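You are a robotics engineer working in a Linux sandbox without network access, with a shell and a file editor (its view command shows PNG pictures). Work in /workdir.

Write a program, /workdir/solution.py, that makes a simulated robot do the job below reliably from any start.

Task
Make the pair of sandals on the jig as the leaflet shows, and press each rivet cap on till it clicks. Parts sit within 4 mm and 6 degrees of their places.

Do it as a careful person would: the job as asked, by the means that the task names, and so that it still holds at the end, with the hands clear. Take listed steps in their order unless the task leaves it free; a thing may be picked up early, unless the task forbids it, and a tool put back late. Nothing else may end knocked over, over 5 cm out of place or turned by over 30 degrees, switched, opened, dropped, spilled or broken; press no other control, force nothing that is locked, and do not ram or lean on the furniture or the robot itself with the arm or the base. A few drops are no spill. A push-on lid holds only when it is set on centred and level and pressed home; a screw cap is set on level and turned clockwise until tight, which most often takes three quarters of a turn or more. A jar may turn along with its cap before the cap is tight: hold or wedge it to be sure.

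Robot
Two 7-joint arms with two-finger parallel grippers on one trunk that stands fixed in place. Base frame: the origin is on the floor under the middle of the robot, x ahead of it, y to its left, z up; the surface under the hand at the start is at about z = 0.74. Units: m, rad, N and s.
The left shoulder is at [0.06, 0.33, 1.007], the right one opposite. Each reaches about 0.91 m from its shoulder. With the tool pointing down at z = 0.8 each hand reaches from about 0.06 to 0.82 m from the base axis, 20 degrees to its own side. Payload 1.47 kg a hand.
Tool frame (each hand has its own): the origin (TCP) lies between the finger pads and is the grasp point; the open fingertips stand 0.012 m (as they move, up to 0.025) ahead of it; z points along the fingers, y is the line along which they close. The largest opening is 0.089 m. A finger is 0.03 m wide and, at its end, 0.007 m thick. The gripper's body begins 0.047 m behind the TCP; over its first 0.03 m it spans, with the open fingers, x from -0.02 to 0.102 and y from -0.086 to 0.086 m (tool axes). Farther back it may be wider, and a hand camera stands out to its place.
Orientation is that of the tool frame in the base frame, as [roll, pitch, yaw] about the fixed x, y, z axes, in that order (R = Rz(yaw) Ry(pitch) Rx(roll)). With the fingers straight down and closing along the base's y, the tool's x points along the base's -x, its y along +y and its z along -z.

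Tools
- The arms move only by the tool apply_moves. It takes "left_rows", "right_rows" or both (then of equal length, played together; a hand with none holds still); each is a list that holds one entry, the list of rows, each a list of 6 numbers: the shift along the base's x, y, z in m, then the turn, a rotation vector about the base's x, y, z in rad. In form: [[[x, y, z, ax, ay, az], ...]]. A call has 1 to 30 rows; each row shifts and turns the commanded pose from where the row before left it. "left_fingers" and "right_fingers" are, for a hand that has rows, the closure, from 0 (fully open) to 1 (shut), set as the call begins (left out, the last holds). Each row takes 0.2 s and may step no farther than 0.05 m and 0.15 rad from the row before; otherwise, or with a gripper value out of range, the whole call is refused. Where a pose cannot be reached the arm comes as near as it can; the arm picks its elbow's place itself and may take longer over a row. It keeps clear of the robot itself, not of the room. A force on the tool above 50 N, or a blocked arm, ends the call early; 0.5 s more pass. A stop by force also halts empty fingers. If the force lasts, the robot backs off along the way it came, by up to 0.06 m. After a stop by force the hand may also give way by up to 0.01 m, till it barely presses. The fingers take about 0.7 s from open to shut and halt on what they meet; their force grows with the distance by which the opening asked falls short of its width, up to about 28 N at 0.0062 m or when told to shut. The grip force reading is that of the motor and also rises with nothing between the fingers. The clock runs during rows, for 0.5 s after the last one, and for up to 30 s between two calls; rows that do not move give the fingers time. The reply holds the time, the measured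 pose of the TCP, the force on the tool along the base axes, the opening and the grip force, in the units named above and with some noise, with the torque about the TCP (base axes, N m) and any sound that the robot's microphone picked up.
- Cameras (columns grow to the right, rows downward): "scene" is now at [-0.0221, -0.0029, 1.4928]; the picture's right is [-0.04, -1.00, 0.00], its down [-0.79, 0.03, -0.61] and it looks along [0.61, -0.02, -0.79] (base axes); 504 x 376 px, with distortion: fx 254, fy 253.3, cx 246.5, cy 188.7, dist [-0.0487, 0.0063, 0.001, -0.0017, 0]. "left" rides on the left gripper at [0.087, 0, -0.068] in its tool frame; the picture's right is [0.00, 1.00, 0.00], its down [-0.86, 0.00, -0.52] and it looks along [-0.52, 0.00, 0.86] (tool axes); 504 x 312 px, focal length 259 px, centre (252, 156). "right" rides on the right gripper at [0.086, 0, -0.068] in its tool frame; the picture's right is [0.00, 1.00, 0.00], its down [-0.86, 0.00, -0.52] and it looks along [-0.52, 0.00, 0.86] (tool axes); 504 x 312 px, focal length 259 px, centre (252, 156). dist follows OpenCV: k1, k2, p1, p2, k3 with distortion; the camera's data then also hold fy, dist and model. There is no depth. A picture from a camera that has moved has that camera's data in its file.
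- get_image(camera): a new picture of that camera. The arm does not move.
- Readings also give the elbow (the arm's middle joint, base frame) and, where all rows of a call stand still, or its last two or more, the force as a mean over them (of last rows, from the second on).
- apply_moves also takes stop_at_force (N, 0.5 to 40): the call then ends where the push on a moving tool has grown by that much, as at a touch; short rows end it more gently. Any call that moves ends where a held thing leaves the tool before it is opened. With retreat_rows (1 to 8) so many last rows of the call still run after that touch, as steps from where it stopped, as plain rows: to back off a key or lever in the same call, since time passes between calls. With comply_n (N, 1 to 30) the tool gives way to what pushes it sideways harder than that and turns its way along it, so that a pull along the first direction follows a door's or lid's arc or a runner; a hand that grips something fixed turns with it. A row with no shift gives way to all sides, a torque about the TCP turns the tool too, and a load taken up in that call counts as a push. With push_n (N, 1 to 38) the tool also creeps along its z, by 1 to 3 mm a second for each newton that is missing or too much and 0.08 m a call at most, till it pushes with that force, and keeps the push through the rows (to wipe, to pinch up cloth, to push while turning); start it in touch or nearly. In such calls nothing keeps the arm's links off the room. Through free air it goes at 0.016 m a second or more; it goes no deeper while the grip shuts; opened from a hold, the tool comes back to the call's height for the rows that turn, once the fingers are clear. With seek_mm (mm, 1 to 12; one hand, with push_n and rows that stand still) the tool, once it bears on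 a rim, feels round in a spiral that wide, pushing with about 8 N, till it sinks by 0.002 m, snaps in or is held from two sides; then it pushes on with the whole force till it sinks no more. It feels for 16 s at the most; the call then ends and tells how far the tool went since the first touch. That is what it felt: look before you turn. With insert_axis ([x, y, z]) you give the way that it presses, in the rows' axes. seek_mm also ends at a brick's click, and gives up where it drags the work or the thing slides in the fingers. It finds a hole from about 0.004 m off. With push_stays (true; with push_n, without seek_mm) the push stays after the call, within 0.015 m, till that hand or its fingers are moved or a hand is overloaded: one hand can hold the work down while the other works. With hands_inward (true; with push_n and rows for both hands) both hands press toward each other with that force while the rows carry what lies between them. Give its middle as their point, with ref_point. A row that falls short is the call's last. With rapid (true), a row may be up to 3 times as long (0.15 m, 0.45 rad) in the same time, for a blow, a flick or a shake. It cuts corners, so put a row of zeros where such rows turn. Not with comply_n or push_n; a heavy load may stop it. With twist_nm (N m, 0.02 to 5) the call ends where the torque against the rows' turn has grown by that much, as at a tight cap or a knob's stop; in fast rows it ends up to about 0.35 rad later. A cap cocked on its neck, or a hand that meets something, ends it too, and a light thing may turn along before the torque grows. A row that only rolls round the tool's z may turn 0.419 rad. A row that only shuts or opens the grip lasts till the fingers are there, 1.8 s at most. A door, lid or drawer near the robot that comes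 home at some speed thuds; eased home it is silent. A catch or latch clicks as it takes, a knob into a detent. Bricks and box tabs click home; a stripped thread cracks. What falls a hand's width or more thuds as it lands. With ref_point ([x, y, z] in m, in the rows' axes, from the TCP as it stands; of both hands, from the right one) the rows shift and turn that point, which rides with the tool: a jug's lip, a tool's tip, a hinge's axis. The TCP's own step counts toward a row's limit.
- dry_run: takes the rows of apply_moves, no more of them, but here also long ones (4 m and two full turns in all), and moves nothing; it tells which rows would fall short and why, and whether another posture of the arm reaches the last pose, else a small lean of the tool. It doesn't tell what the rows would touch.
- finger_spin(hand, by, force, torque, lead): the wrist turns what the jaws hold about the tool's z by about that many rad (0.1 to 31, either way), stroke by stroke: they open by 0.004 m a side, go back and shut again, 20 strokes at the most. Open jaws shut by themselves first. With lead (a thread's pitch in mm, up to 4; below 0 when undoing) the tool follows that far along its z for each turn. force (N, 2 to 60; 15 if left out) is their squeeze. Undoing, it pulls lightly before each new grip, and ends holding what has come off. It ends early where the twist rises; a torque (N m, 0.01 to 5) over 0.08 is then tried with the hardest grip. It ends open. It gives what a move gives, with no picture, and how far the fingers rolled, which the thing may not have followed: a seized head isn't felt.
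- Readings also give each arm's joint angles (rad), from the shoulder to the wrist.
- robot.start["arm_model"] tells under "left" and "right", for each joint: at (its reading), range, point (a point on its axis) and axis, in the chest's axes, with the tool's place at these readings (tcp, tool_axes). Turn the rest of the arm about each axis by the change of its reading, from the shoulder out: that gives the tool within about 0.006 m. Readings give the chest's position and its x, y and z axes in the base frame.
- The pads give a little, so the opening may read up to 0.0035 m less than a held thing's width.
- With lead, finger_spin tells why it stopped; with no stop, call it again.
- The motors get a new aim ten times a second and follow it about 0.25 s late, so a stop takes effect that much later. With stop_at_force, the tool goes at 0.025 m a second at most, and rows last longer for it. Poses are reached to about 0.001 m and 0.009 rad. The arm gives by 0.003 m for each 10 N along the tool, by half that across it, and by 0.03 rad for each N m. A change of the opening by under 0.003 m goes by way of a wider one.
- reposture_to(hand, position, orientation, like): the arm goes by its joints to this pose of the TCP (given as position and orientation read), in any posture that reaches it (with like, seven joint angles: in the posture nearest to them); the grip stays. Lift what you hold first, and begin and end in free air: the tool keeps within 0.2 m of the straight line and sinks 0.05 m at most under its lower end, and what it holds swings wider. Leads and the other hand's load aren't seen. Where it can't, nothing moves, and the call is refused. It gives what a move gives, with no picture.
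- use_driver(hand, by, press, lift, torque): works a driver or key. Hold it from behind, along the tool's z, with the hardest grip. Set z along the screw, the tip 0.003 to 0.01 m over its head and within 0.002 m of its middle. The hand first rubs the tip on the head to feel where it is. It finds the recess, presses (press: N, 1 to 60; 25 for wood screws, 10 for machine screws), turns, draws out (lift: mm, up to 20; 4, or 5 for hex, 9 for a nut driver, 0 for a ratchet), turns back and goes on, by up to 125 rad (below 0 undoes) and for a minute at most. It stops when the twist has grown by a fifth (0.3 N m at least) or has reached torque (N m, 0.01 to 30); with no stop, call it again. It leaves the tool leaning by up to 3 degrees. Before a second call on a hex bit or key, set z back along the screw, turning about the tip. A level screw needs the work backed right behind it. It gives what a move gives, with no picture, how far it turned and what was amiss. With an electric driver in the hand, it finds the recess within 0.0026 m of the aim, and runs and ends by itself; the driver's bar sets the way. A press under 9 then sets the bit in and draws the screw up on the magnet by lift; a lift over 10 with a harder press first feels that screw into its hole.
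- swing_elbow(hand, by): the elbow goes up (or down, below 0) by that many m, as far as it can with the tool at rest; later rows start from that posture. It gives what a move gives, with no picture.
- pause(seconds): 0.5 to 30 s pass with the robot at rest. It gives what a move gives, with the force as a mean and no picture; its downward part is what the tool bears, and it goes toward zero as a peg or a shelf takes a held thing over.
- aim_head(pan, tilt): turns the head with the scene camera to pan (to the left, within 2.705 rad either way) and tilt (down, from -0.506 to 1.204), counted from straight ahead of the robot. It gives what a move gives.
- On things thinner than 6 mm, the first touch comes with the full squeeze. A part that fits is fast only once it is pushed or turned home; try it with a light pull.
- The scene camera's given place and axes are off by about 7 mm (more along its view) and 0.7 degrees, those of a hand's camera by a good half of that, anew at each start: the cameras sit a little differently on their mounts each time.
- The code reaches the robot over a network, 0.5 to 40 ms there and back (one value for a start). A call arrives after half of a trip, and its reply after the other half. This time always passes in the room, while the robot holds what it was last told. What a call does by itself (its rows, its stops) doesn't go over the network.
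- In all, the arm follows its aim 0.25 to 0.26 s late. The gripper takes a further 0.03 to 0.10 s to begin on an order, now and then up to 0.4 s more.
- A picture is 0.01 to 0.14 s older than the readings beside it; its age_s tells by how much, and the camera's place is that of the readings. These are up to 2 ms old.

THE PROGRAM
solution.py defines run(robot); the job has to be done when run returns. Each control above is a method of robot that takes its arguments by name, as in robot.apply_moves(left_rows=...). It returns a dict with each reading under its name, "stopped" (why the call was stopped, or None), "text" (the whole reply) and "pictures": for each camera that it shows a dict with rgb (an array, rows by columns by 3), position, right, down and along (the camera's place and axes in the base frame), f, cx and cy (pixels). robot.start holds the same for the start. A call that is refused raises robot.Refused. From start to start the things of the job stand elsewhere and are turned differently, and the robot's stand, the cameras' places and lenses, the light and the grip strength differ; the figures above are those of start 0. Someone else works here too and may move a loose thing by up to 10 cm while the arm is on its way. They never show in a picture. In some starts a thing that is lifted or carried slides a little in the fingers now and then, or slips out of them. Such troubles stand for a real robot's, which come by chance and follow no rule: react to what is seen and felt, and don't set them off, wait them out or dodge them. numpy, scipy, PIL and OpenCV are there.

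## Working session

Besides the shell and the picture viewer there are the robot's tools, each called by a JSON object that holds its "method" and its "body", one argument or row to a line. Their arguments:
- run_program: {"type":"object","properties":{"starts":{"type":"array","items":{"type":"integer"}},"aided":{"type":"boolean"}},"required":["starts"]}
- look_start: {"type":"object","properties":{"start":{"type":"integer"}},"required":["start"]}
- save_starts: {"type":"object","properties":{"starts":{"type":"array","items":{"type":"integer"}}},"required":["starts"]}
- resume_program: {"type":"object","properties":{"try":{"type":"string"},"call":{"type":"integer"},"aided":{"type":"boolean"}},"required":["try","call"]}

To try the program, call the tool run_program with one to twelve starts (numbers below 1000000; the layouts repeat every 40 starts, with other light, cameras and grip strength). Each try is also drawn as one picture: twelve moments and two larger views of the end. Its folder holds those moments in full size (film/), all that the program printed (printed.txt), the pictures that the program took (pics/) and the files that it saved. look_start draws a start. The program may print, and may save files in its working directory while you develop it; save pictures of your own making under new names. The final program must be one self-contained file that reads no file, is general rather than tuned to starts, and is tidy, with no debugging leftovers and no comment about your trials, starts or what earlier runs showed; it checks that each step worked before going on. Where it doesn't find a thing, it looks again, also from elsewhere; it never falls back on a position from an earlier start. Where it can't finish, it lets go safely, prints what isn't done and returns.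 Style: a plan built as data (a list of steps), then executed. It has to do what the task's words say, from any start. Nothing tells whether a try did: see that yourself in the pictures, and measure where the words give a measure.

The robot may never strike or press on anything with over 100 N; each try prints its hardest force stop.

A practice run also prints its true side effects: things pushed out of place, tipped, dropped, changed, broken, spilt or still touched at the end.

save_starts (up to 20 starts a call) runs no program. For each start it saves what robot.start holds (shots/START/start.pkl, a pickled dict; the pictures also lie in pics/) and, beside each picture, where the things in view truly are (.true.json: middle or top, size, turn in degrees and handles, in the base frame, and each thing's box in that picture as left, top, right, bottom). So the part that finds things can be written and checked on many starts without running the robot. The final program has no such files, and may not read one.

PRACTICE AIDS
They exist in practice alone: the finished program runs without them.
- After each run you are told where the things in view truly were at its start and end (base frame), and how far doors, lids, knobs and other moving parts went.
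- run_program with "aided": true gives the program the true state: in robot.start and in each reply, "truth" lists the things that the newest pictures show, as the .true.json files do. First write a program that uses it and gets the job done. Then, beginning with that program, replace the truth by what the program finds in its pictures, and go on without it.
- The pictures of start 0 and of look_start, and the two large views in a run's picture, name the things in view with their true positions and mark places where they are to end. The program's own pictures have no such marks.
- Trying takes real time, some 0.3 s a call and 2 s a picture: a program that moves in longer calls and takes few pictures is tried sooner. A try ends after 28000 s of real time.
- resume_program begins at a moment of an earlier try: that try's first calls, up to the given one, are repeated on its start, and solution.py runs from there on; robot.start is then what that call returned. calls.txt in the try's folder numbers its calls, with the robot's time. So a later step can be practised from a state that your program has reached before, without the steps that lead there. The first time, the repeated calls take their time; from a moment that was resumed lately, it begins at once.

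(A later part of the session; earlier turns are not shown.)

{"method": "run_program", "body": {
  "starts": [128,133,135,137,138,141,144,146,147,149,150,151]
}}

```text
start 128: the program ran to its end; ended at 780 s after 533 calls; force stops 0; side effects: none; picture: runs/045_start128/film.png
truly, at the start (base frame, m): left-foot sandal sole middle [0.6, 0.26, 0.764], turned -90.0 degrees; left-foot cork footbed middle [0.6, 0.392, 0.754], turned -90.0 degrees; red toe strap middle [0.539, 0.488, 0.754], turned -167.0 degrees; brown instep strap middle [0.41, 0.28, 0.772], turned -137.0 degrees; right-foot sandal sole middle [0.6, -0.15, 0.764], turned -90.0 degrees; right-foot cork footbed middle [0.594, -0.337, 0.754], turned -150.0 degrees; red toe strap middle [0.403, -0.367, 0.76], turned -112.0 degrees; brown instep strap middle [0.44, -0.15, 0.772], turned -90.0 degrees; rivet cap middle [0.36, 0.108, 0.745], turned -42.0 degrees; rivet cap middle [0.371, 0.066, 0.745], turned -165.0 degrees; rivet cap middle [0.395, -0.067, 0.754], turned 11.0 degrees; rivet cap middle [0.358, 0.005, 0.745], turned -70.0 degrees; rivet cap middle [0.402, 0.158, 0.754], turned -43.0 degrees; rivet cap middle [0.41, -0.121, 0.754], turned -169.0 degrees; rivet cap middle [0.394, -0.007, 0.754], turned 60.0 degrees; rivet cap middle [0.371, 0.214, 0.745], turned -105.0 degrees
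truly, at the end (base frame, m): left-foot sandal sole middle [0.591, 0.116, 0.78], turned -90.0 degrees; left-foot cork footbed middle [0.591, 0.116, 0.782], turned -90.0 degrees; red toe strap middle [0.633, 0.117, 0.801], turned -89.0 degrees; brown instep strap middle [0.56, 0.116, 0.81], turned -89.0 degrees; right-foot sandal sole middle [0.59, -0.006, 0.78], turned -90.0 degrees; right-foot cork footbed middle [0.59, -0.006, 0.782], turned -90.0 degrees; red toe strap middle [0.633, -0.006, 0.801], turned 90.0 degrees; brown instep strap middle [0.56, -0.005, 0.81], turned -91.0 degrees; rivet cap middle [0.56, 0.078, 0.795], turned -75.0 degrees; rivet cap middle [0.634, 0.073, 0.795], turned -132.0 degrees; rivet cap middle [0.633, 0.037, 0.795], turned -102.0 degrees
Both sandals are made.

start 133: the program ran to its end; ended at 819 s after 587 calls; force stops 0; side effects: none; picture: runs/045_start133/film.png
truly, at the start (base frame, m): left-foot sandal sole middle [0.55, 0.16, 0.764], turned -90.0 degrees; left-foot cork footbed middle [0.55, 0.292, 0.754], turned -90.0 degrees; red toe strap middle [0.362, 0.374, 0.76], turned -86.0 degrees; brown instep strap middle [0.386, 0.134, 0.772], turned -154.0 degrees; right-foot sandal sole middle [0.55, -0.25, 0.764], turned -90.0 degrees; right-foot cork footbed middle [0.515, -0.427, 0.754], turned 166.0 degrees; red toe strap middle [0.627, -0.383, 0.763], turned 90.0 degrees; brown instep strap middle [0.39, -0.25, 0.772], turned -90.0 degrees; rivet cap middle [0.354, -0.055, 0.754], turned 17.0 degrees; rivet cap middle [0.331, -0.18, 0.745], turned 88.0 degrees; rivet cap middle [0.427, -0.228, 0.754], turned 75.0 degrees; rivet cap middle [0.331, -0.135, 0.745], turned 76.0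 degrees; rivet cap middle [0.407, -0.457, 0.745], turned -124.0 degrees; rivet cap middle [0.355, -0.232, 0.754], turned 69.0 degrees; sandal jig middle [0.54, -0.045, 0.759], turned -90.0 degrees; sandal making board middle [0.505, -0.045, 0.744], turned -90.0 degrees
truly, at the end (base frame, m): left-foot sandal sole middle [0.54, 0.017, 0.78], turned -90.0 degrees; left-foot cork footbed middle [0.54, 0.016, 0.782], turned -90.0 degrees; red toe strap middle [0.583, 0.018, 0.801], turned -90.0 degrees; brown instep strap middle [0.51, 0.017, 0.81], turned -90.0 degrees; right-foot sandal sole middle [0.539, -0.107, 0.78], turned -91.0 degrees; right-foot cork footbed middle [0.539, -0.106, 0.782], turned -91.0 degrees; red toe strap middle [0.582, -0.107, 0.801], turned 89.0 degrees; brown instep strap middle [0.508, -0.107, 0.81], turned -91.0 degrees; rivet cap middle [0.583, -0.026, 0.795], turned -108.0 degrees; rivet cap middle [0.509, -0.02, 0.795], turned 165.0 degrees
left sole on the left sandal: the left sole is no longer where it was
left sole on the left sandal: the left sole does not sit right
left sole on the left sandal: the left sole is no longer where it was
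Both sandals are made.

start 135: the program ran to its end; ended at 679 s after 472 calls; force stops 0; side effects: none; picture: runs/045_start135/film.png
truly, at the start (base frame, m): left-foot sandal sole middle [0.65, 0.21, 0.764], turned -90.0 degrees; left-foot cork footbed middle [0.597, 0.391, 0.754], turned -166.0 degrees; red toe strap middle [0.48, 0.38, 0.763], turned 73.0 degrees; brown instep strap middle [0.412, 0.305, 0.764], turned -91.0 degrees; right-foot sandal sole middle [0.65, -0.2, 0.764], turned -90.0 degrees; right-foot cork footbed middle [0.631, -0.397, 0.754], turned 149.0 degrees; red toe strap middle [0.475, -0.39, 0.76], turned 49.0 degrees; brown instep strap middle [0.437, -0.26, 0.769], turned -142.0 degrees; rivet cap middle [0.459, 0.217, 0.754], turned 70.0 degrees; rivet cap middle [0.409, 0.105, 0.745], turned -142.0 degrees; rivet cap middle [0.41, 0.205, 0.745], turned 58.0 degrees; rivet cap middle [0.415, -0.049, 0.745], turned 84.0 degrees; rivet cap middle [0.491, 0.058, 0.754], turned -24.0 degrees; rivet cap middle [0.444, 0.183, 0.754], turned -171.0 degrees; rivet cap middle [0.47, -0.171, 0.754], turned -103.0 degrees; rivet cap middle [0.405, -0.181, 0.745], turned 87.0 degrees
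truly, at the end (base frame, m): left-foot sandal sole middle [0.641, 0.067, 0.78], turned -91.0 degrees; left-foot cork footbed middle [0.641, 0.067, 0.782], turned -91.0 degrees; red toe strap middle [0.684, 0.067, 0.801], turned 90.0 degrees; brown instep strap middle [0.611, 0.068, 0.81], turned -91.0 degrees; right-foot sandal sole middle [0.64, -0.057, 0.78], turned -90.0 degrees; right-foot cork footbed middle [0.64, -0.057, 0.782], turned -89.0 degrees; red toe strap middle [0.684, -0.057, 0.801], turned 90.0 degrees; brown instep strap middle [0.609, -0.058, 0.81], turned -90.0 degrees; rivet cap middle [0.609, -0.096, 0.795], turned 156.0 degrees; rivet cap middle [0.683, -0.1, 0.795], turned -111.0 degrees; rivet cap middle [0.683, -0.014, 0.795], turned 86.0 degrees; blue sock middle [0.856, -0.419, 0.743]; blue sock middle [0.961, -0.419, 0.743]
Both sandals are made.

start 137: the program ran to its end; ended at 672 s after 462 calls; force stops 0; side effects: none; picture: runs/045_start137/film.png
truly, at the start (base frame, m): left-foot sandal sole middle [0.6, 0.26, 0.764], turned -90.0 degrees; left-foot cork footbed middle [0.6, 0.392, 0.754], turned -90.0 degrees; red toe strap middle [0.44, 0.392, 0.763], turned -90.0 degrees; brown instep strap middle [0.371, 0.369, 0.764], turned -78.0 degrees; right-foot sandal sole middle [0.6, -0.15, 0.764], turned -90.0 degrees; right-foot cork footbed middle [0.6, -0.282, 0.754], turned -90.0 degrees; red toe strap middle [0.42, -0.288, 0.763], turned -94.0 degrees; brown instep strap middle [0.442, -0.163, 0.772], turned -91.0 degrees; rivet cap middle [0.452, 0.263, 0.754], turned -163.0 degrees; rivet cap middle [0.376, 0.01, 0.745], turned 47.0 degrees; rivet cap middle [0.361, -0.238, 0.745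], turned -160.0 degrees; rivet cap middle [0.365, 0.146, 0.745], turned -173.0 degrees; rivet cap middle [0.399, 0.255, 0.754], turned -110.0 degrees; rivet cap middle [0.374, -0.268, 0.745], turned 156.0 degrees; sandal jig middle [0.59, 0.055, 0.759], turned -90.0 degrees; sandal making board middle [0.555, 0.055, 0.744], turned -90.0 degrees
truly, at the end (base frame, m): left-foot sandal sole middle [0.59, 0.117, 0.78], turned -90.0 degrees; left-foot cork footbed middle [0.591, 0.116, 0.782], turned -90.0 degrees; red toe strap middle [0.634, 0.117, 0.801], turned -90.0 degrees; brown instep strap middle [0.559, 0.117, 0.81], turned -90.0 degrees; right-foot sandal sole middle [0.591, -0.007, 0.78], turned -90.0 degrees; right-foot cork footbed middle [0.591, -0.006, 0.782], turned -90.0 degrees; red toe strap middle [0.634, -0.007, 0.801], turned 90.0 degrees; brown instep strap middle [0.561, -0.007, 0.81], turned -90.0 degrees; rivet cap middle [0.634, -0.05, 0.795], turned -159.0 degrees; rivet cap middle [0.56, -0.045, 0.795], turned -151.0 degrees; rivet cap middle [0.634, 0.036, 0.795], turned 44.0 degrees
Both sandals are made.

start 138: the program ran to its end; ended at 763 s after 522 calls; force stops 0; side effects: none; picture: runs/045_start138/film.png
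truly, at the start (base frame, m): left-foot sandal sole middle [0.6, 0.21, 0.764], turned -90.0 degrees; left-foot cork footbed middle [0.582, 0.401, 0.754], turned 83.0 degrees; red toe strap middle [0.392, 0.387, 0.76], turned -50.0 degrees; brown instep strap middle [0.44, 0.21, 0.772], turned -90.0 degrees; right-foot sandal sole middle [0.6, -0.2, 0.764], turned -90.0 degrees; right-foot cork footbed middle [0.601, -0.391, 0.754], turned 54.0 degrees; red toe strap middle [0.414, -0.368, 0.763], turned 61.0 degrees; brown instep strap middle [0.408, -0.218, 0.772], turned -94.0 degrees; rivet cap middle [0.433, -0.041, 0.754], turned 98.0 degrees; rivet cap middle [0.395, 0.03, 0.754], turned 1.0 degrees; rivet cap middle [0.361, 0.249, 0.745], turned -120.0 degrees; rivet cap middle [0.366, 0.165, 0.745], turned 151.0 degrees; rivet cap middle [0.375, -0.25, 0.745], turned 166.0 degrees; rivet cap middle [0.37, 0.206, 0.745], turned 153.0 degrees; rivet cap middle [0.374, -0.009, 0.745], turned 8.0 degrees; rivet cap middle [0.413, -0.148, 0.754], turned -136.0 degrees
truly, at the end (base frame, m): left-foot sandal sole middle [0.592, 0.067, 0.78], turned -91.0 degrees; left-foot cork footbed middle [0.591, 0.066, 0.782], turned -91.0 degrees; red toe strap middle [0.634, 0.066, 0.801], turned -91.0 degrees; brown instep strap middle [0.56, 0.067, 0.81], turned -90.0 degrees; right-foot sandal sole middle [0.591, -0.056, 0.78], turned -90.0 degrees; right-foot cork footbed middle [0.591, -0.057, 0.782], turned -90.0 degrees; red toe strap middle [0.633, -0.057, 0.801], turned 90.0 degrees; brown instep strap middle [0.56, -0.057, 0.81], turned -89.0 degrees; rivet cap middle [0.56, -0.018, 0.795], turned 113.0 degrees; rivet cap middle [0.634, -0.014, 0.795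], turned 68.0 degrees; rivet cap middle [0.559, -0.094, 0.795], turned 105.0 degrees; rivet cap middle [0.633, -0.1, 0.795], turned -135.0 degrees; blue sock middle [0.806, -0.419, 0.743]; blue sock middle [0.911, -0.419, 0.743]
Both sandals are made.

start 141: the program ran to its end; ended at 1461 s after 959 calls; force stops 0; side effects: none; picture: runs/045_start141/film.png
truly, at the start (base frame, m): left-foot sandal sole middle [0.55, 0.21, 0.764], turned -90.0 degrees; left-foot cork footbed middle [0.55, 0.342, 0.754], turned -90.0 degrees; red toe strap middle [0.333, 0.318, 0.76], turned -109.0 degrees; brown instep strap middle [0.39, 0.21, 0.772], turned -90.0 degrees; right-foot sandal sole middle [0.55, -0.2, 0.764], turned -90.0 degrees; right-foot cork footbed middle [0.525, -0.376, 0.754], turned -4.0 degrees; red toe strap middle [0.365, -0.418, 0.76], turned 104.0 degrees; brown instep strap middle [0.334, -0.185, 0.769], turned -77.0 degrees; rivet cap middle [0.38, 0.124, 0.754], turned -145.0 degrees; rivet cap middle [0.396, 0.329, 0.754], turned -102.0 degrees; rivet cap middle [0.335, 0.01, 0.746], turned 82.0 degrees; rivet cap middle [0.524, 0.438, 0.745], turned -40.0 degrees; rivet cap middle [0.325, -0.069, 0.745], turned 100.0 degrees; rivet cap middle [0.341, 0.239, 0.754], turned -137.0 degrees; rivet cap middle [0.333, 0.185, 0.745], turned 6.0 degrees; rivet cap middle [0.329, -0.281, 0.745], turned 19.0 degrees
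truly, at the end (base frame, m): left-foot sandal sole middle [0.54, 0.067, 0.78], turned -90.0 degrees; left-foot cork footbed middle [0.54, 0.067, 0.782], turned -91.0 degrees; red toe strap middle [0.583, 0.067, 0.801], turned -91.0 degrees; brown instep strap middle [0.509, 0.068, 0.81], turned -91.0 degrees; right-foot sandal sole middle [0.541, -0.056, 0.78], turned -90.0 degrees; right-foot cork footbed middle [0.542, -0.056, 0.782], turned -90.0 degrees; red toe strap middle [0.584, -0.057, 0.801], turned 90.0 degrees; brown instep strap middle [0.51, -0.057, 0.81], turned -91.0 degrees; rivet cap middle [0.51, -0.094, 0.795], turned -98.0 degrees; rivet cap middle [0.584, -0.1, 0.795], turned -163.0 degrees; rivet cap middle [0.584, -0.014, 0.795], turned 37.0 degrees
left footbed on the left sandal: the left hand did not arrive: stopped in row 3 (left hand): the held thing left the tool; the commanded pose is now the measured one
cap 2 of the left sandal: the cap slipped out of the fingers
cap 3 of the left sandal: the cap slipped out of the fingers
cap 1 of the right sandal: the right hand finds no clear way
cap 2 of the right sandal: the cap slipped out of the fingers
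cap 4 of the right sandal: the cap cannot be taken so that it fits
Both sandals are made.

start 144: the program ran to its end; ended at 675 s after 475 calls; force stops 0; side effects: none; picture: runs/045_start144/film.png
truly, at the start (base frame, m): left-foot sandal sole middle [0.55, 0.21, 0.764], turned -90.0 degrees; left-foot cork footbed middle [0.567, 0.387, 0.754], turned 143.0 degrees; red toe strap middle [0.38, 0.376, 0.763], turned -127.0 degrees; brown instep strap middle [0.38, 0.236, 0.772], turned -5.0 degrees; right-foot sandal sole middle [0.55, -0.2, 0.764], turned -90.0 degrees; right-foot cork footbed middle [0.563, -0.384, 0.754], turned 117.0 degrees; red toe strap middle [0.39, -0.332, 0.763], turned -90.0 degrees; brown instep strap middle [0.345, -0.339, 0.772], turned -85.0 degrees; rivet cap middle [0.387, 0.085, 0.754], turned 21.0 degrees; rivet cap middle [0.415, -0.149, 0.754], turned -57.0 degrees; rivet cap middle [0.379, -0.084, 0.754], turned 140.0 degrees; sandal jig middle [0.54, 0.005, 0.759], turned -90.0 degrees; sandal making board middle [0.505, 0.005, 0.744], turned -90.0 degrees; blue sock middle [0.756, -0.419, 0.743]; blue sock middle [0.861, -0.419, 0.743]; sandal leaflet middle [0.855, -0.003, 0.873], turned -87.0 degrees
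truly, at the end (base frame, m): left-foot sandal sole middle [0.539, 0.067, 0.78], turned -90.0 degrees; left-foot cork footbed middle [0.539, 0.066, 0.782], turned -90.0 degrees; red toe strap middle [0.582, 0.068, 0.801], turned -90.0 degrees; brown instep strap middle [0.509, 0.067, 0.81], turned 90.0 degrees; right-foot sandal sole middle [0.541, -0.056, 0.78], turned -90.0 degrees; right-foot cork footbed middle [0.542, -0.056, 0.782], turned -91.0 degrees; red toe strap middle [0.583, -0.056, 0.801], turned 89.0 degrees; brown instep strap middle [0.51, -0.057, 0.81], turned 89.0 degrees; rivet cap middle [0.51, -0.094, 0.795], turned -140.0 degrees; rivet cap middle [0.584, -0.014, 0.795], turned -59.0 degrees; rivet cap middle [0.584, -0.1, 0.795], turned -67.0 degrees
Both sandals are made.

start 146: the program ran to its end; ended at 787 s after 534 calls; force stops 0; side effects: none; picture: runs/045_start146/film.png
truly, at the start (base frame, m): left-foot sandal sole middle [0.6, 0.16, 0.764], turned -90.0 degrees; left-foot cork footbed middle [0.654, 0.347, 0.754], turned -19.0 degrees; red toe strap middle [0.391, 0.356, 0.76], turned -177.0 degrees; brown instep strap middle [0.524, 0.344, 0.769], turned 91.0 degrees; right-foot sandal sole middle [0.6, -0.25, 0.764], turned -90.0 degrees; right-foot cork footbed middle [0.6, -0.382, 0.754], turned -90.0 degrees; red toe strap middle [0.465, -0.431, 0.76], turned -90.0 degrees; brown instep strap middle [0.44, -0.25, 0.772], turned -90.0 degrees; rivet cap middle [0.447, 0.275, 0.754], turned -111.0 degrees; rivet cap middle [0.378, -0.092, 0.745], turned 138.0 degrees; rivet cap middle [0.378, 0.047, 0.745], turned 3.0 degrees; rivet cap middle [0.392, -0.049, 0.754], turned -32.0 degrees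; rivet cap middle [0.363, -0.012, 0.745], turned 73.0 degrees; rivet cap middle [0.383, -0.193, 0.745], turned -38.0 degrees; rivet cap middle [0.478, -0.25, 0.754], turned -172.0 degrees; rivet cap middle [0.374, -0.252, 0.745], turned -153.0 degrees
truly, at the end (base frame, m): left-foot sandal sole middle [0.591, 0.017, 0.78], turned -89.0 degrees; left-foot cork footbed middle [0.591, 0.016, 0.782], turned -89.0 degrees; red toe strap middle [0.635, 0.017, 0.801], turned -89.0 degrees; brown instep strap middle [0.56, 0.017, 0.81], turned 91.0 degrees; right-foot sandal sole middle [0.591, -0.106, 0.78], turned -90.0 degrees; right-foot cork footbed middle [0.591, -0.106, 0.782], turned -90.0 degrees; red toe strap middle [0.634, -0.107, 0.801], turned 89.0 degrees; brown instep strap middle [0.56, -0.106, 0.81], turned -90.0 degrees; rivet cap middle [0.633, 0.061, 0.795], turned -111.0 degrees
Both sandals are made.

start 147: the program ran to its end; ended at 732 s after 508 calls; force stops 0; side effects: none; picture: runs/045_start147/film.png
truly, at the start (base frame, m): left-foot sandal sole middle [0.55, 0.21, 0.764], turned -90.0 degrees; left-foot cork footbed middle [0.578, 0.417, 0.753], turned -136.0 degrees; red toe strap middle [0.375, 0.307, 0.763], turned -172.0 degrees; brown instep strap middle [0.346, 0.385, 0.769], turned 130.0 degrees; right-foot sandal sole middle [0.55, -0.2, 0.764], turned -90.0 degrees; right-foot cork footbed middle [0.516, -0.407, 0.753], turned 62.0 degrees; red toe strap middle [0.342, -0.298, 0.763], turned -95.0 degrees; brown instep strap middle [0.39, -0.2, 0.772], turned -90.0 degrees; rivet cap middle [0.313, -0.215, 0.745], turned -170.0 degrees; rivet cap middle [0.311, 0.166, 0.745], turned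 35.0 degrees; rivet cap middle [0.317, 0.04, 0.745], turned -120.0 degrees; rivet cap middle [0.32, 0.211, 0.745], turned 55.0 degrees; rivet cap middle [0.426, -0.202, 0.754], turned -84.0 degrees; rivet cap middle [0.352, -0.173, 0.754], turned 156.0 degrees; rivet cap middle [0.369, 0.054, 0.754], turned -80.0 degrees; sandal making board middle [0.505, 0.005, 0.744], turned -90.0 degrees
truly, at the end (base frame, m): left-foot sandal sole middle [0.541, 0.066, 0.78], turned -90.0 degrees; left-foot cork footbed middle [0.541, 0.065, 0.782], turned -90.0 degrees; red toe strap middle [0.584, 0.067, 0.801], turned -90.0 degrees; brown instep strap middle [0.51, 0.066, 0.81], turned 90.0 degrees; right-foot sandal sole middle [0.541, -0.057, 0.78], turned -90.0 degrees; right-foot cork footbed middle [0.541, -0.057, 0.782], turned -90.0 degrees; red toe strap middle [0.583, -0.058, 0.801], turned -90.0 degrees; brown instep strap middle [0.51, -0.056, 0.81], turned -90.0 degrees; rivet cap middle [0.584, 0.109, 0.795], turned -122.0 degrees; rivet cap middle [0.584, 0.023, 0.795], turned 121.0 degrees
right footbed on the right sandal: the right hand finds no clear way
right footbed on the right sandal: the right hand finds no clear way
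Both sandals are made.

start 149: the program ran to its end; ended at 724 s after 497 calls; force stops 0; side effects: none; picture: runs/045_start149/film.png
truly, at the start (base frame, m): left-foot sandal sole middle [0.65, 0.21, 0.764], turned -90.0 degrees; left-foot cork footbed middle [0.665, 0.387, 0.754], turned 90.0 degrees; red toe strap middle [0.483, 0.438, 0.76], turned 129.0 degrees; brown instep strap middle [0.464, 0.17, 0.772], turned 39.0 degrees; right-foot sandal sole middle [0.65, -0.2, 0.764], turned -90.0 degrees; right-foot cork footbed middle [0.676, -0.382, 0.754], turned 147.0 degrees; red toe strap middle [0.492, -0.4, 0.76], turned -84.0 degrees; brown instep strap middle [0.452, -0.236, 0.769], turned 156.0 degrees; rivet cap middle [0.411, 0.284, 0.745], turned 66.0 degrees; rivet cap middle [0.423, 0.231, 0.745], turned -91.0 degrees; rivet cap middle [0.504, 0.313, 0.754], turned 3.0 degrees; rivet cap middle [0.446, -0.07, 0.754], turned -80.0 degrees; rivet cap middle [0.532, 0.309, 0.754], turned -157.0 degrees; rivet cap middle [0.413, -0.126, 0.745], turned -81.0 degrees; rivet cap middle [0.517, 0.247, 0.754], turned 122.0 degrees; rivet cap middle [0.5, 0.081, 0.754], turned -68.0 degrees
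truly, at the end (base frame, m): left-foot sandal sole middle [0.641, 0.067, 0.78], turned -90.0 degrees; left-foot cork footbed middle [0.641, 0.066, 0.782], turned -90.0 degrees; red toe strap middle [0.684, 0.067, 0.801], turned 90.0 degrees; brown instep strap middle [0.61, 0.067, 0.81], turned 89.0 degrees; right-foot sandal sole middle [0.642, -0.057, 0.78], turned -90.0 degrees; right-foot cork footbed middle [0.641, -0.057, 0.782], turned -90.0 degrees; red toe strap middle [0.684, -0.056, 0.801], turned -90.0 degrees; brown instep strap middle [0.611, -0.057, 0.81], turned 91.0 degrees; rivet cap middle [0.611, -0.095, 0.795], turned -23.0 degrees; rivet cap middle [0.685, -0.1, 0.795], turned -79.0 degrees; rivet cap middle [0.684, -0.014, 0.795], turned -81.0 degrees; yellow right-foot shoe last middle [0.24, -0.698, 1.074], turned 99.0 degrees
right sole on the right sandal: the right sole slipped out of the fingers
red strap on the right sandal: the red strap slipped out of the fingers
Both sandals are made.

start 150: the program ran to its end; ended at 816 s after 556 calls; force stops 0; side effects: none; picture: runs/045_start150/film.png
truly, at the start (base frame, m): left-foot sandal sole middle [0.5, 0.26, 0.764], turned -90.0 degrees; left-foot cork footbed middle [0.49, 0.452, 0.754], turned 66.0 degrees; red toe strap middle [0.312, 0.386, 0.763], turned -147.0 degrees; brown instep strap middle [0.311, 0.255, 0.772], turned -98.0 degrees; right-foot sandal sole middle [0.5, -0.15, 0.764], turned -90.0 degrees; right-foot cork footbed middle [0.502, -0.337, 0.754], turned 179.0 degrees; red toe strap middle [0.386, -0.361, 0.76], turned 138.0 degrees; brown instep strap middle [0.283, -0.144, 0.769], turned -123.0 degrees; rivet cap middle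 [0.366, 0.284, 0.754], turned -43.0 degrees; sandal jig middle [0.49, 0.055, 0.759], turned -90.0 degrees; sandal making board middle [0.455, 0.055, 0.744], turned -90.0 degrees; sandal leaflet middle [0.742, 0.079, 0.873], turned -90.0 degrees
truly, at the end (base frame, m): left-foot sandal sole middle [0.491, 0.117, 0.78], turned -90.0 degrees; left-foot cork footbed middle [0.49, 0.116, 0.782], turned -90.0 degrees; red toe strap middle [0.534, 0.116, 0.801], turned 90.0 degrees; brown instep strap middle [0.46, 0.117, 0.81], turned -90.0 degrees; right-foot sandal sole middle [0.49, -0.006, 0.78], turned -90.0 degrees; right-foot cork footbed middle [0.49, -0.006, 0.782], turned -90.0 degrees; red toe strap middle [0.533, -0.007, 0.801], turned 90.0 degrees; brown instep strap middle [0.459, -0.006, 0.81], turned -89.0 degrees; rivet cap middle [0.533, -0.049, 0.795], turned -22.0 degrees; rivet cap middle [0.533, 0.037, 0.795], turned 11.0 degrees; rivet cap middle [0.459, -0.044, 0.795], turned 147.0 degrees
right sole on the right sandal: the right sole does not sit right
Both sandals are made.

start 151: the program ran to its end; ended at 784 s after 521 calls; force stops 0; side effects: none; picture: runs/045_start151/film.png
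truly, at the start (base frame, m): left-foot sandal sole middle [0.6, 0.26, 0.764], turned -90.0 degrees; left-foot cork footbed middle [0.595, 0.41, 0.754], turned 83.0 degrees; red toe strap middle [0.421, 0.488, 0.759], turned -34.0 degrees; brown instep strap middle [0.401, 0.274, 0.769], turned 164.0 degrees; right-foot sandal sole middle [0.6, -0.15, 0.764], turned -90.0 degrees; right-foot cork footbed middle [0.6, -0.282, 0.754], turned -90.0 degrees; red toe strap middle [0.422, -0.359, 0.76], turned 11.0 degrees; brown instep strap middle [0.433, -0.185, 0.772], turned 159.0 degrees; rivet cap middle [0.363, 0.031, 0.745], turned -174.0 degrees; rivet cap middle [0.361, -0.011, 0.745], turned -96.0 degrees; rivet cap middle [0.398, -0.031, 0.754], turned 149.0 degrees; rivet cap middle [0.394, 0.395, 0.754], turned 55.0 degrees; rivet cap middle [0.417, 0.096, 0.754], turned -94.0 degrees; rivet cap middle [0.367, 0.095, 0.745], turned -23.0 degrees; rivet cap middle [0.37, -0.106, 0.745], turned 151.0 degrees; rivet cap middle [0.406, 0.139, 0.754], turned -63.0 degrees
truly, at the end (base frame, m): left-foot sandal sole middle [0.591, 0.116, 0.78], turned -90.0 degrees; left-foot cork footbed middle [0.59, 0.115, 0.782], turned -90.0 degrees; red toe strap middle [0.634, 0.116, 0.801], turned -90.0 degrees; brown instep strap middle [0.56, 0.117, 0.81], turned -91.0 degrees; right-foot sandal sole middle [0.591, -0.007, 0.78], turned -90.0 degrees; right-foot cork footbed middle [0.591, -0.007, 0.782], turned -90.0 degrees; red toe strap middle [0.634, -0.008, 0.801], turned -90.0 degrees; brown instep strap middle [0.56, -0.007, 0.81], turned 90.0 degrees; rivet cap middle [0.559, -0.045, 0.795], turned -173.0 degrees; rivet cap middle [0.633, -0.05,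 0.795], turned 149.0 degrees; rivet cap middle [0.634, 0.036, 0.795], turned 66.0 degrees
Both sandals are made.
```

```bash
cd /workdir && cmp solution.py tmp/solution_final1.py && echo same && ls runs/045_start141 runs/045_start141/film && ls runs/045_start141/pics | tail -6 && ls runs/045_start141/pics | wc -l && cat runs/045_start141/printed.txt && tail -5 runs/045_start141/calls.txt | cut -c1-200; python3 -c "
from PIL import Image; import glob
for f in sorted(glob.glob('/workdir/runs/045_start141/film/*'))[-3:]:
    try: print(f, Image.open(f).size)
    except Exception as e: print(f)
"
```

```text
same
runs/045_start141:
calls.txt
film
film.png
pics
printed.txt
solution.py

runs/045_start141/film:
00_0s.png
01_53s.png
02_99s.png
03_159s.png
04_225s.png
05_359s.png
06_498s.png
07_732s.png
08_858s.png
09_1057s.png
10_1243s.png
11_1461s.png
986_left.json
986_left.png
991_left.json
991_left.png
999_left.json
999_left.png
396
left footbed on the left sandal: the left hand did not arrive: stopped in row 3 (left hand): the held thing left the tool; the commanded pose is now the measured one
cap 2 of the left sandal: the cap slipped out of the fingers
cap 3 of the left sandal: the cap slipped out of the fingers
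cap 1 of the right sandal: the right hand finds no clear way
cap 2 of the right sandal: the cap slipped out of the fingers
cap 4 of the right sandal: the cap cannot be taken so that it fits
Both sandals are made.
934 1454.5 s apply_moves
935 1455.4 s apply_moves
936 1456.2 s apply_moves
937 1459.4 s reposture_to
938 1461.0 s apply_moves
/workdir/runs/045_start141/film/09_1057s.png (640, 400)
/workdir/runs/045_start141/film/10_1243s.png (640, 400)
/workdir/runs/045_start141/film/11_1461s.png (640, 400)
```

```bash
cd /workdir && cat > tmp/q.py <<'E'
import cv2,glob,numpy as np
ims=[]
for d in sorted(glob.glob('/workdir/runs/045_*')):
    im=cv2.imread(sorted(glob.glob(d+'/film/11_*'))[0]); f=im.astype(float)
    m=np.uint8((f[...,0]>f[...,2]*1.15)&(f[...,1]>f[...,2]*1.05)&(f[...,0]>50)); m[:, :220]=0; m[:,420:]=0; m[:140]=0; m[280:]=0
    n,l,s,c=cv2.connectedComponentsWithStats(cv2.morphologyEx(m,cv2.MORPH_CLOSE,np.ones((13,13))))
    k=1+np.argmax(s[1:,3]); x,y=int(s[k,0]+s[k,2]/2),int(s[k,1]+s[k,3]/2)
    c=cv2.resize(im[y-40:y+36,x-46:x+46],None,fx=4,fy=4,interpolation=cv2.INTER_CUBIC)
    c=np.uint8(np.clip(c*(235/np.percentile(c,99)),0,255))
    cv2.putText(c,d[-3:],(4,18),0,0.6,(255,255,255),2); ims.append(c)
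cv2.imwrite('/workdir/tmp/a.png',np.vstack([np.hstack(ims[i:i+4]) for i in (0,4,8)]))
E
python3 tmp/q.py
```

```text
(no output)
```

View /workdir/tmp/a.png

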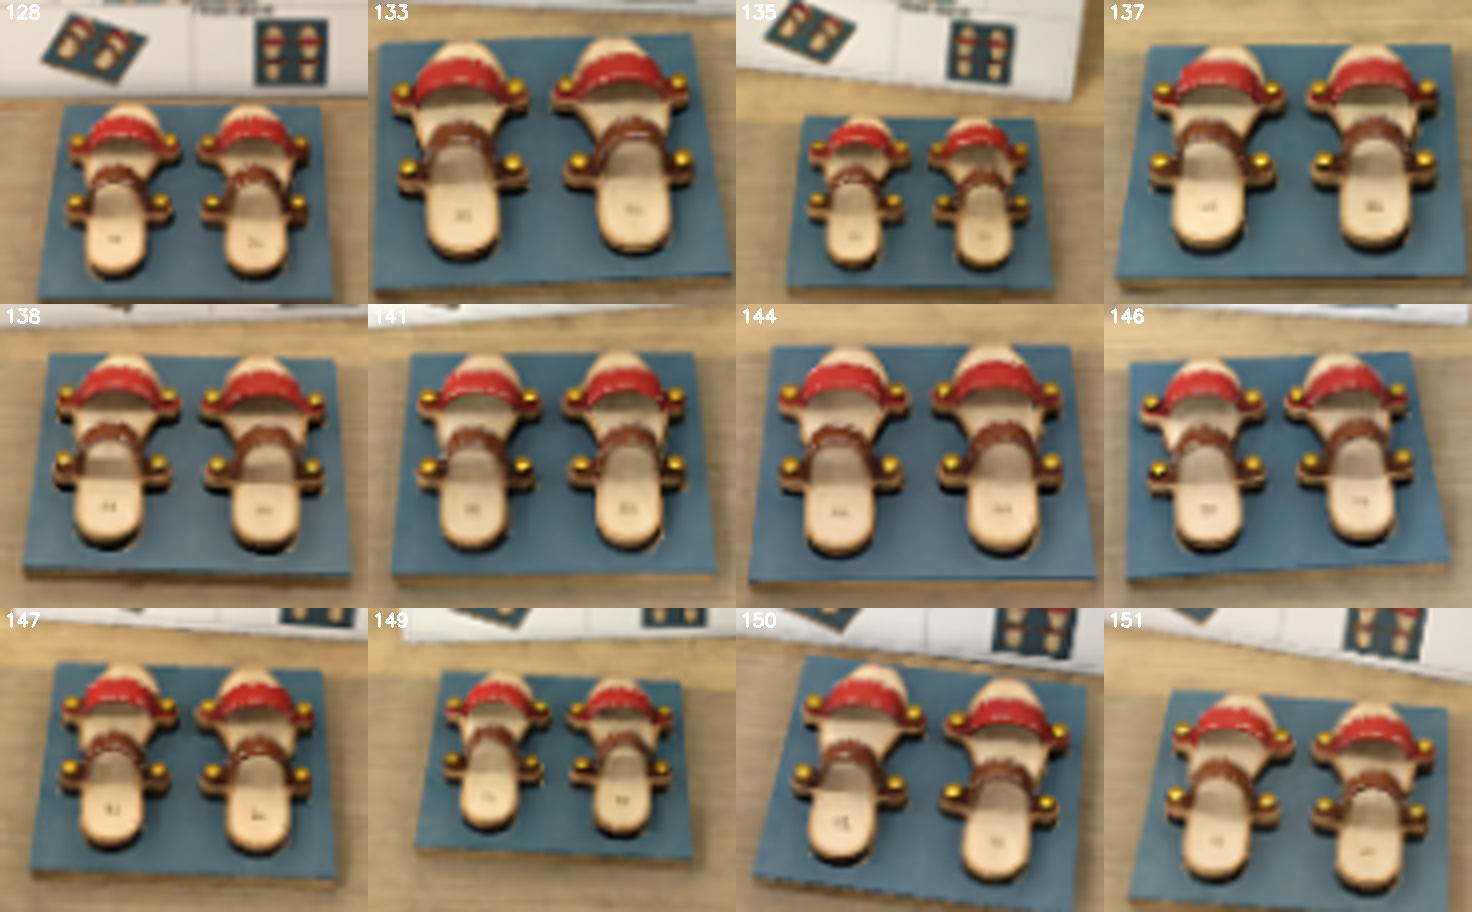

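```bash
cd /workdir && cmp solution.py tmp/solution_final1.py && echo same && python3 -m py_compile solution.py && wc -l solution.py && grep -nE "open\(|truth|np\.load|pickle|imread|imwrite" solution.py | head; sed -n 1,40p solution.py; ls -d */ | head -40
```

```text
same
1891 solution.py
"""Make the pair of sandals on the jig in the leaflet's order, and press each rivet cap on till it clicks.

plan() lists the steps and run() carries them out. The jig is found with the head camera and serves to calibrate the
hand cameras. Each part is then found by fitting its edges to pictures, looked at again just before it is taken,
measured in the fingers, lowered onto its seat by touch and checked there. After a setback the step begins anew.
"""
from contextlib import suppress
from functools import cached_property
from itertools import dropwhile, islice, permutations, product

import cv2
import numpy as np
from scipy import fft
from scipy.ndimage import maximum_filter1d
from scipy.spatial import cKDTree
from scipy.spatial.transform import Rotation

UP = np.array([0.0, 0.0, 1.0])
DOWN = np.diag([-1.0, 1.0, -1.0])


def turn(vector):
    return cv2.Rodrigues(np.array(vector, float))[0]


def turn_of(matrix):
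    return Rotation.from_matrix(matrix).as_rotvec()


def about_z(angle):
    return turn([0.0, 0.0, angle])


def attitude(yaw, lean=0.0):
    """Tool axes: fingers down, turned by yaw; lean > 0 brings the camera's side up."""
    return about_z(yaw) @ turn([0.0, lean, 0.0]) @ DOWN


def wrap(angle):
    return (angle + np.pi) % (2 * np.pi) - np.pi
__pycache__/
pics/
runs/
shots/
src/
src_ctx3/
src_ctx8/
src_ctx9/
start0/
tmp/
```

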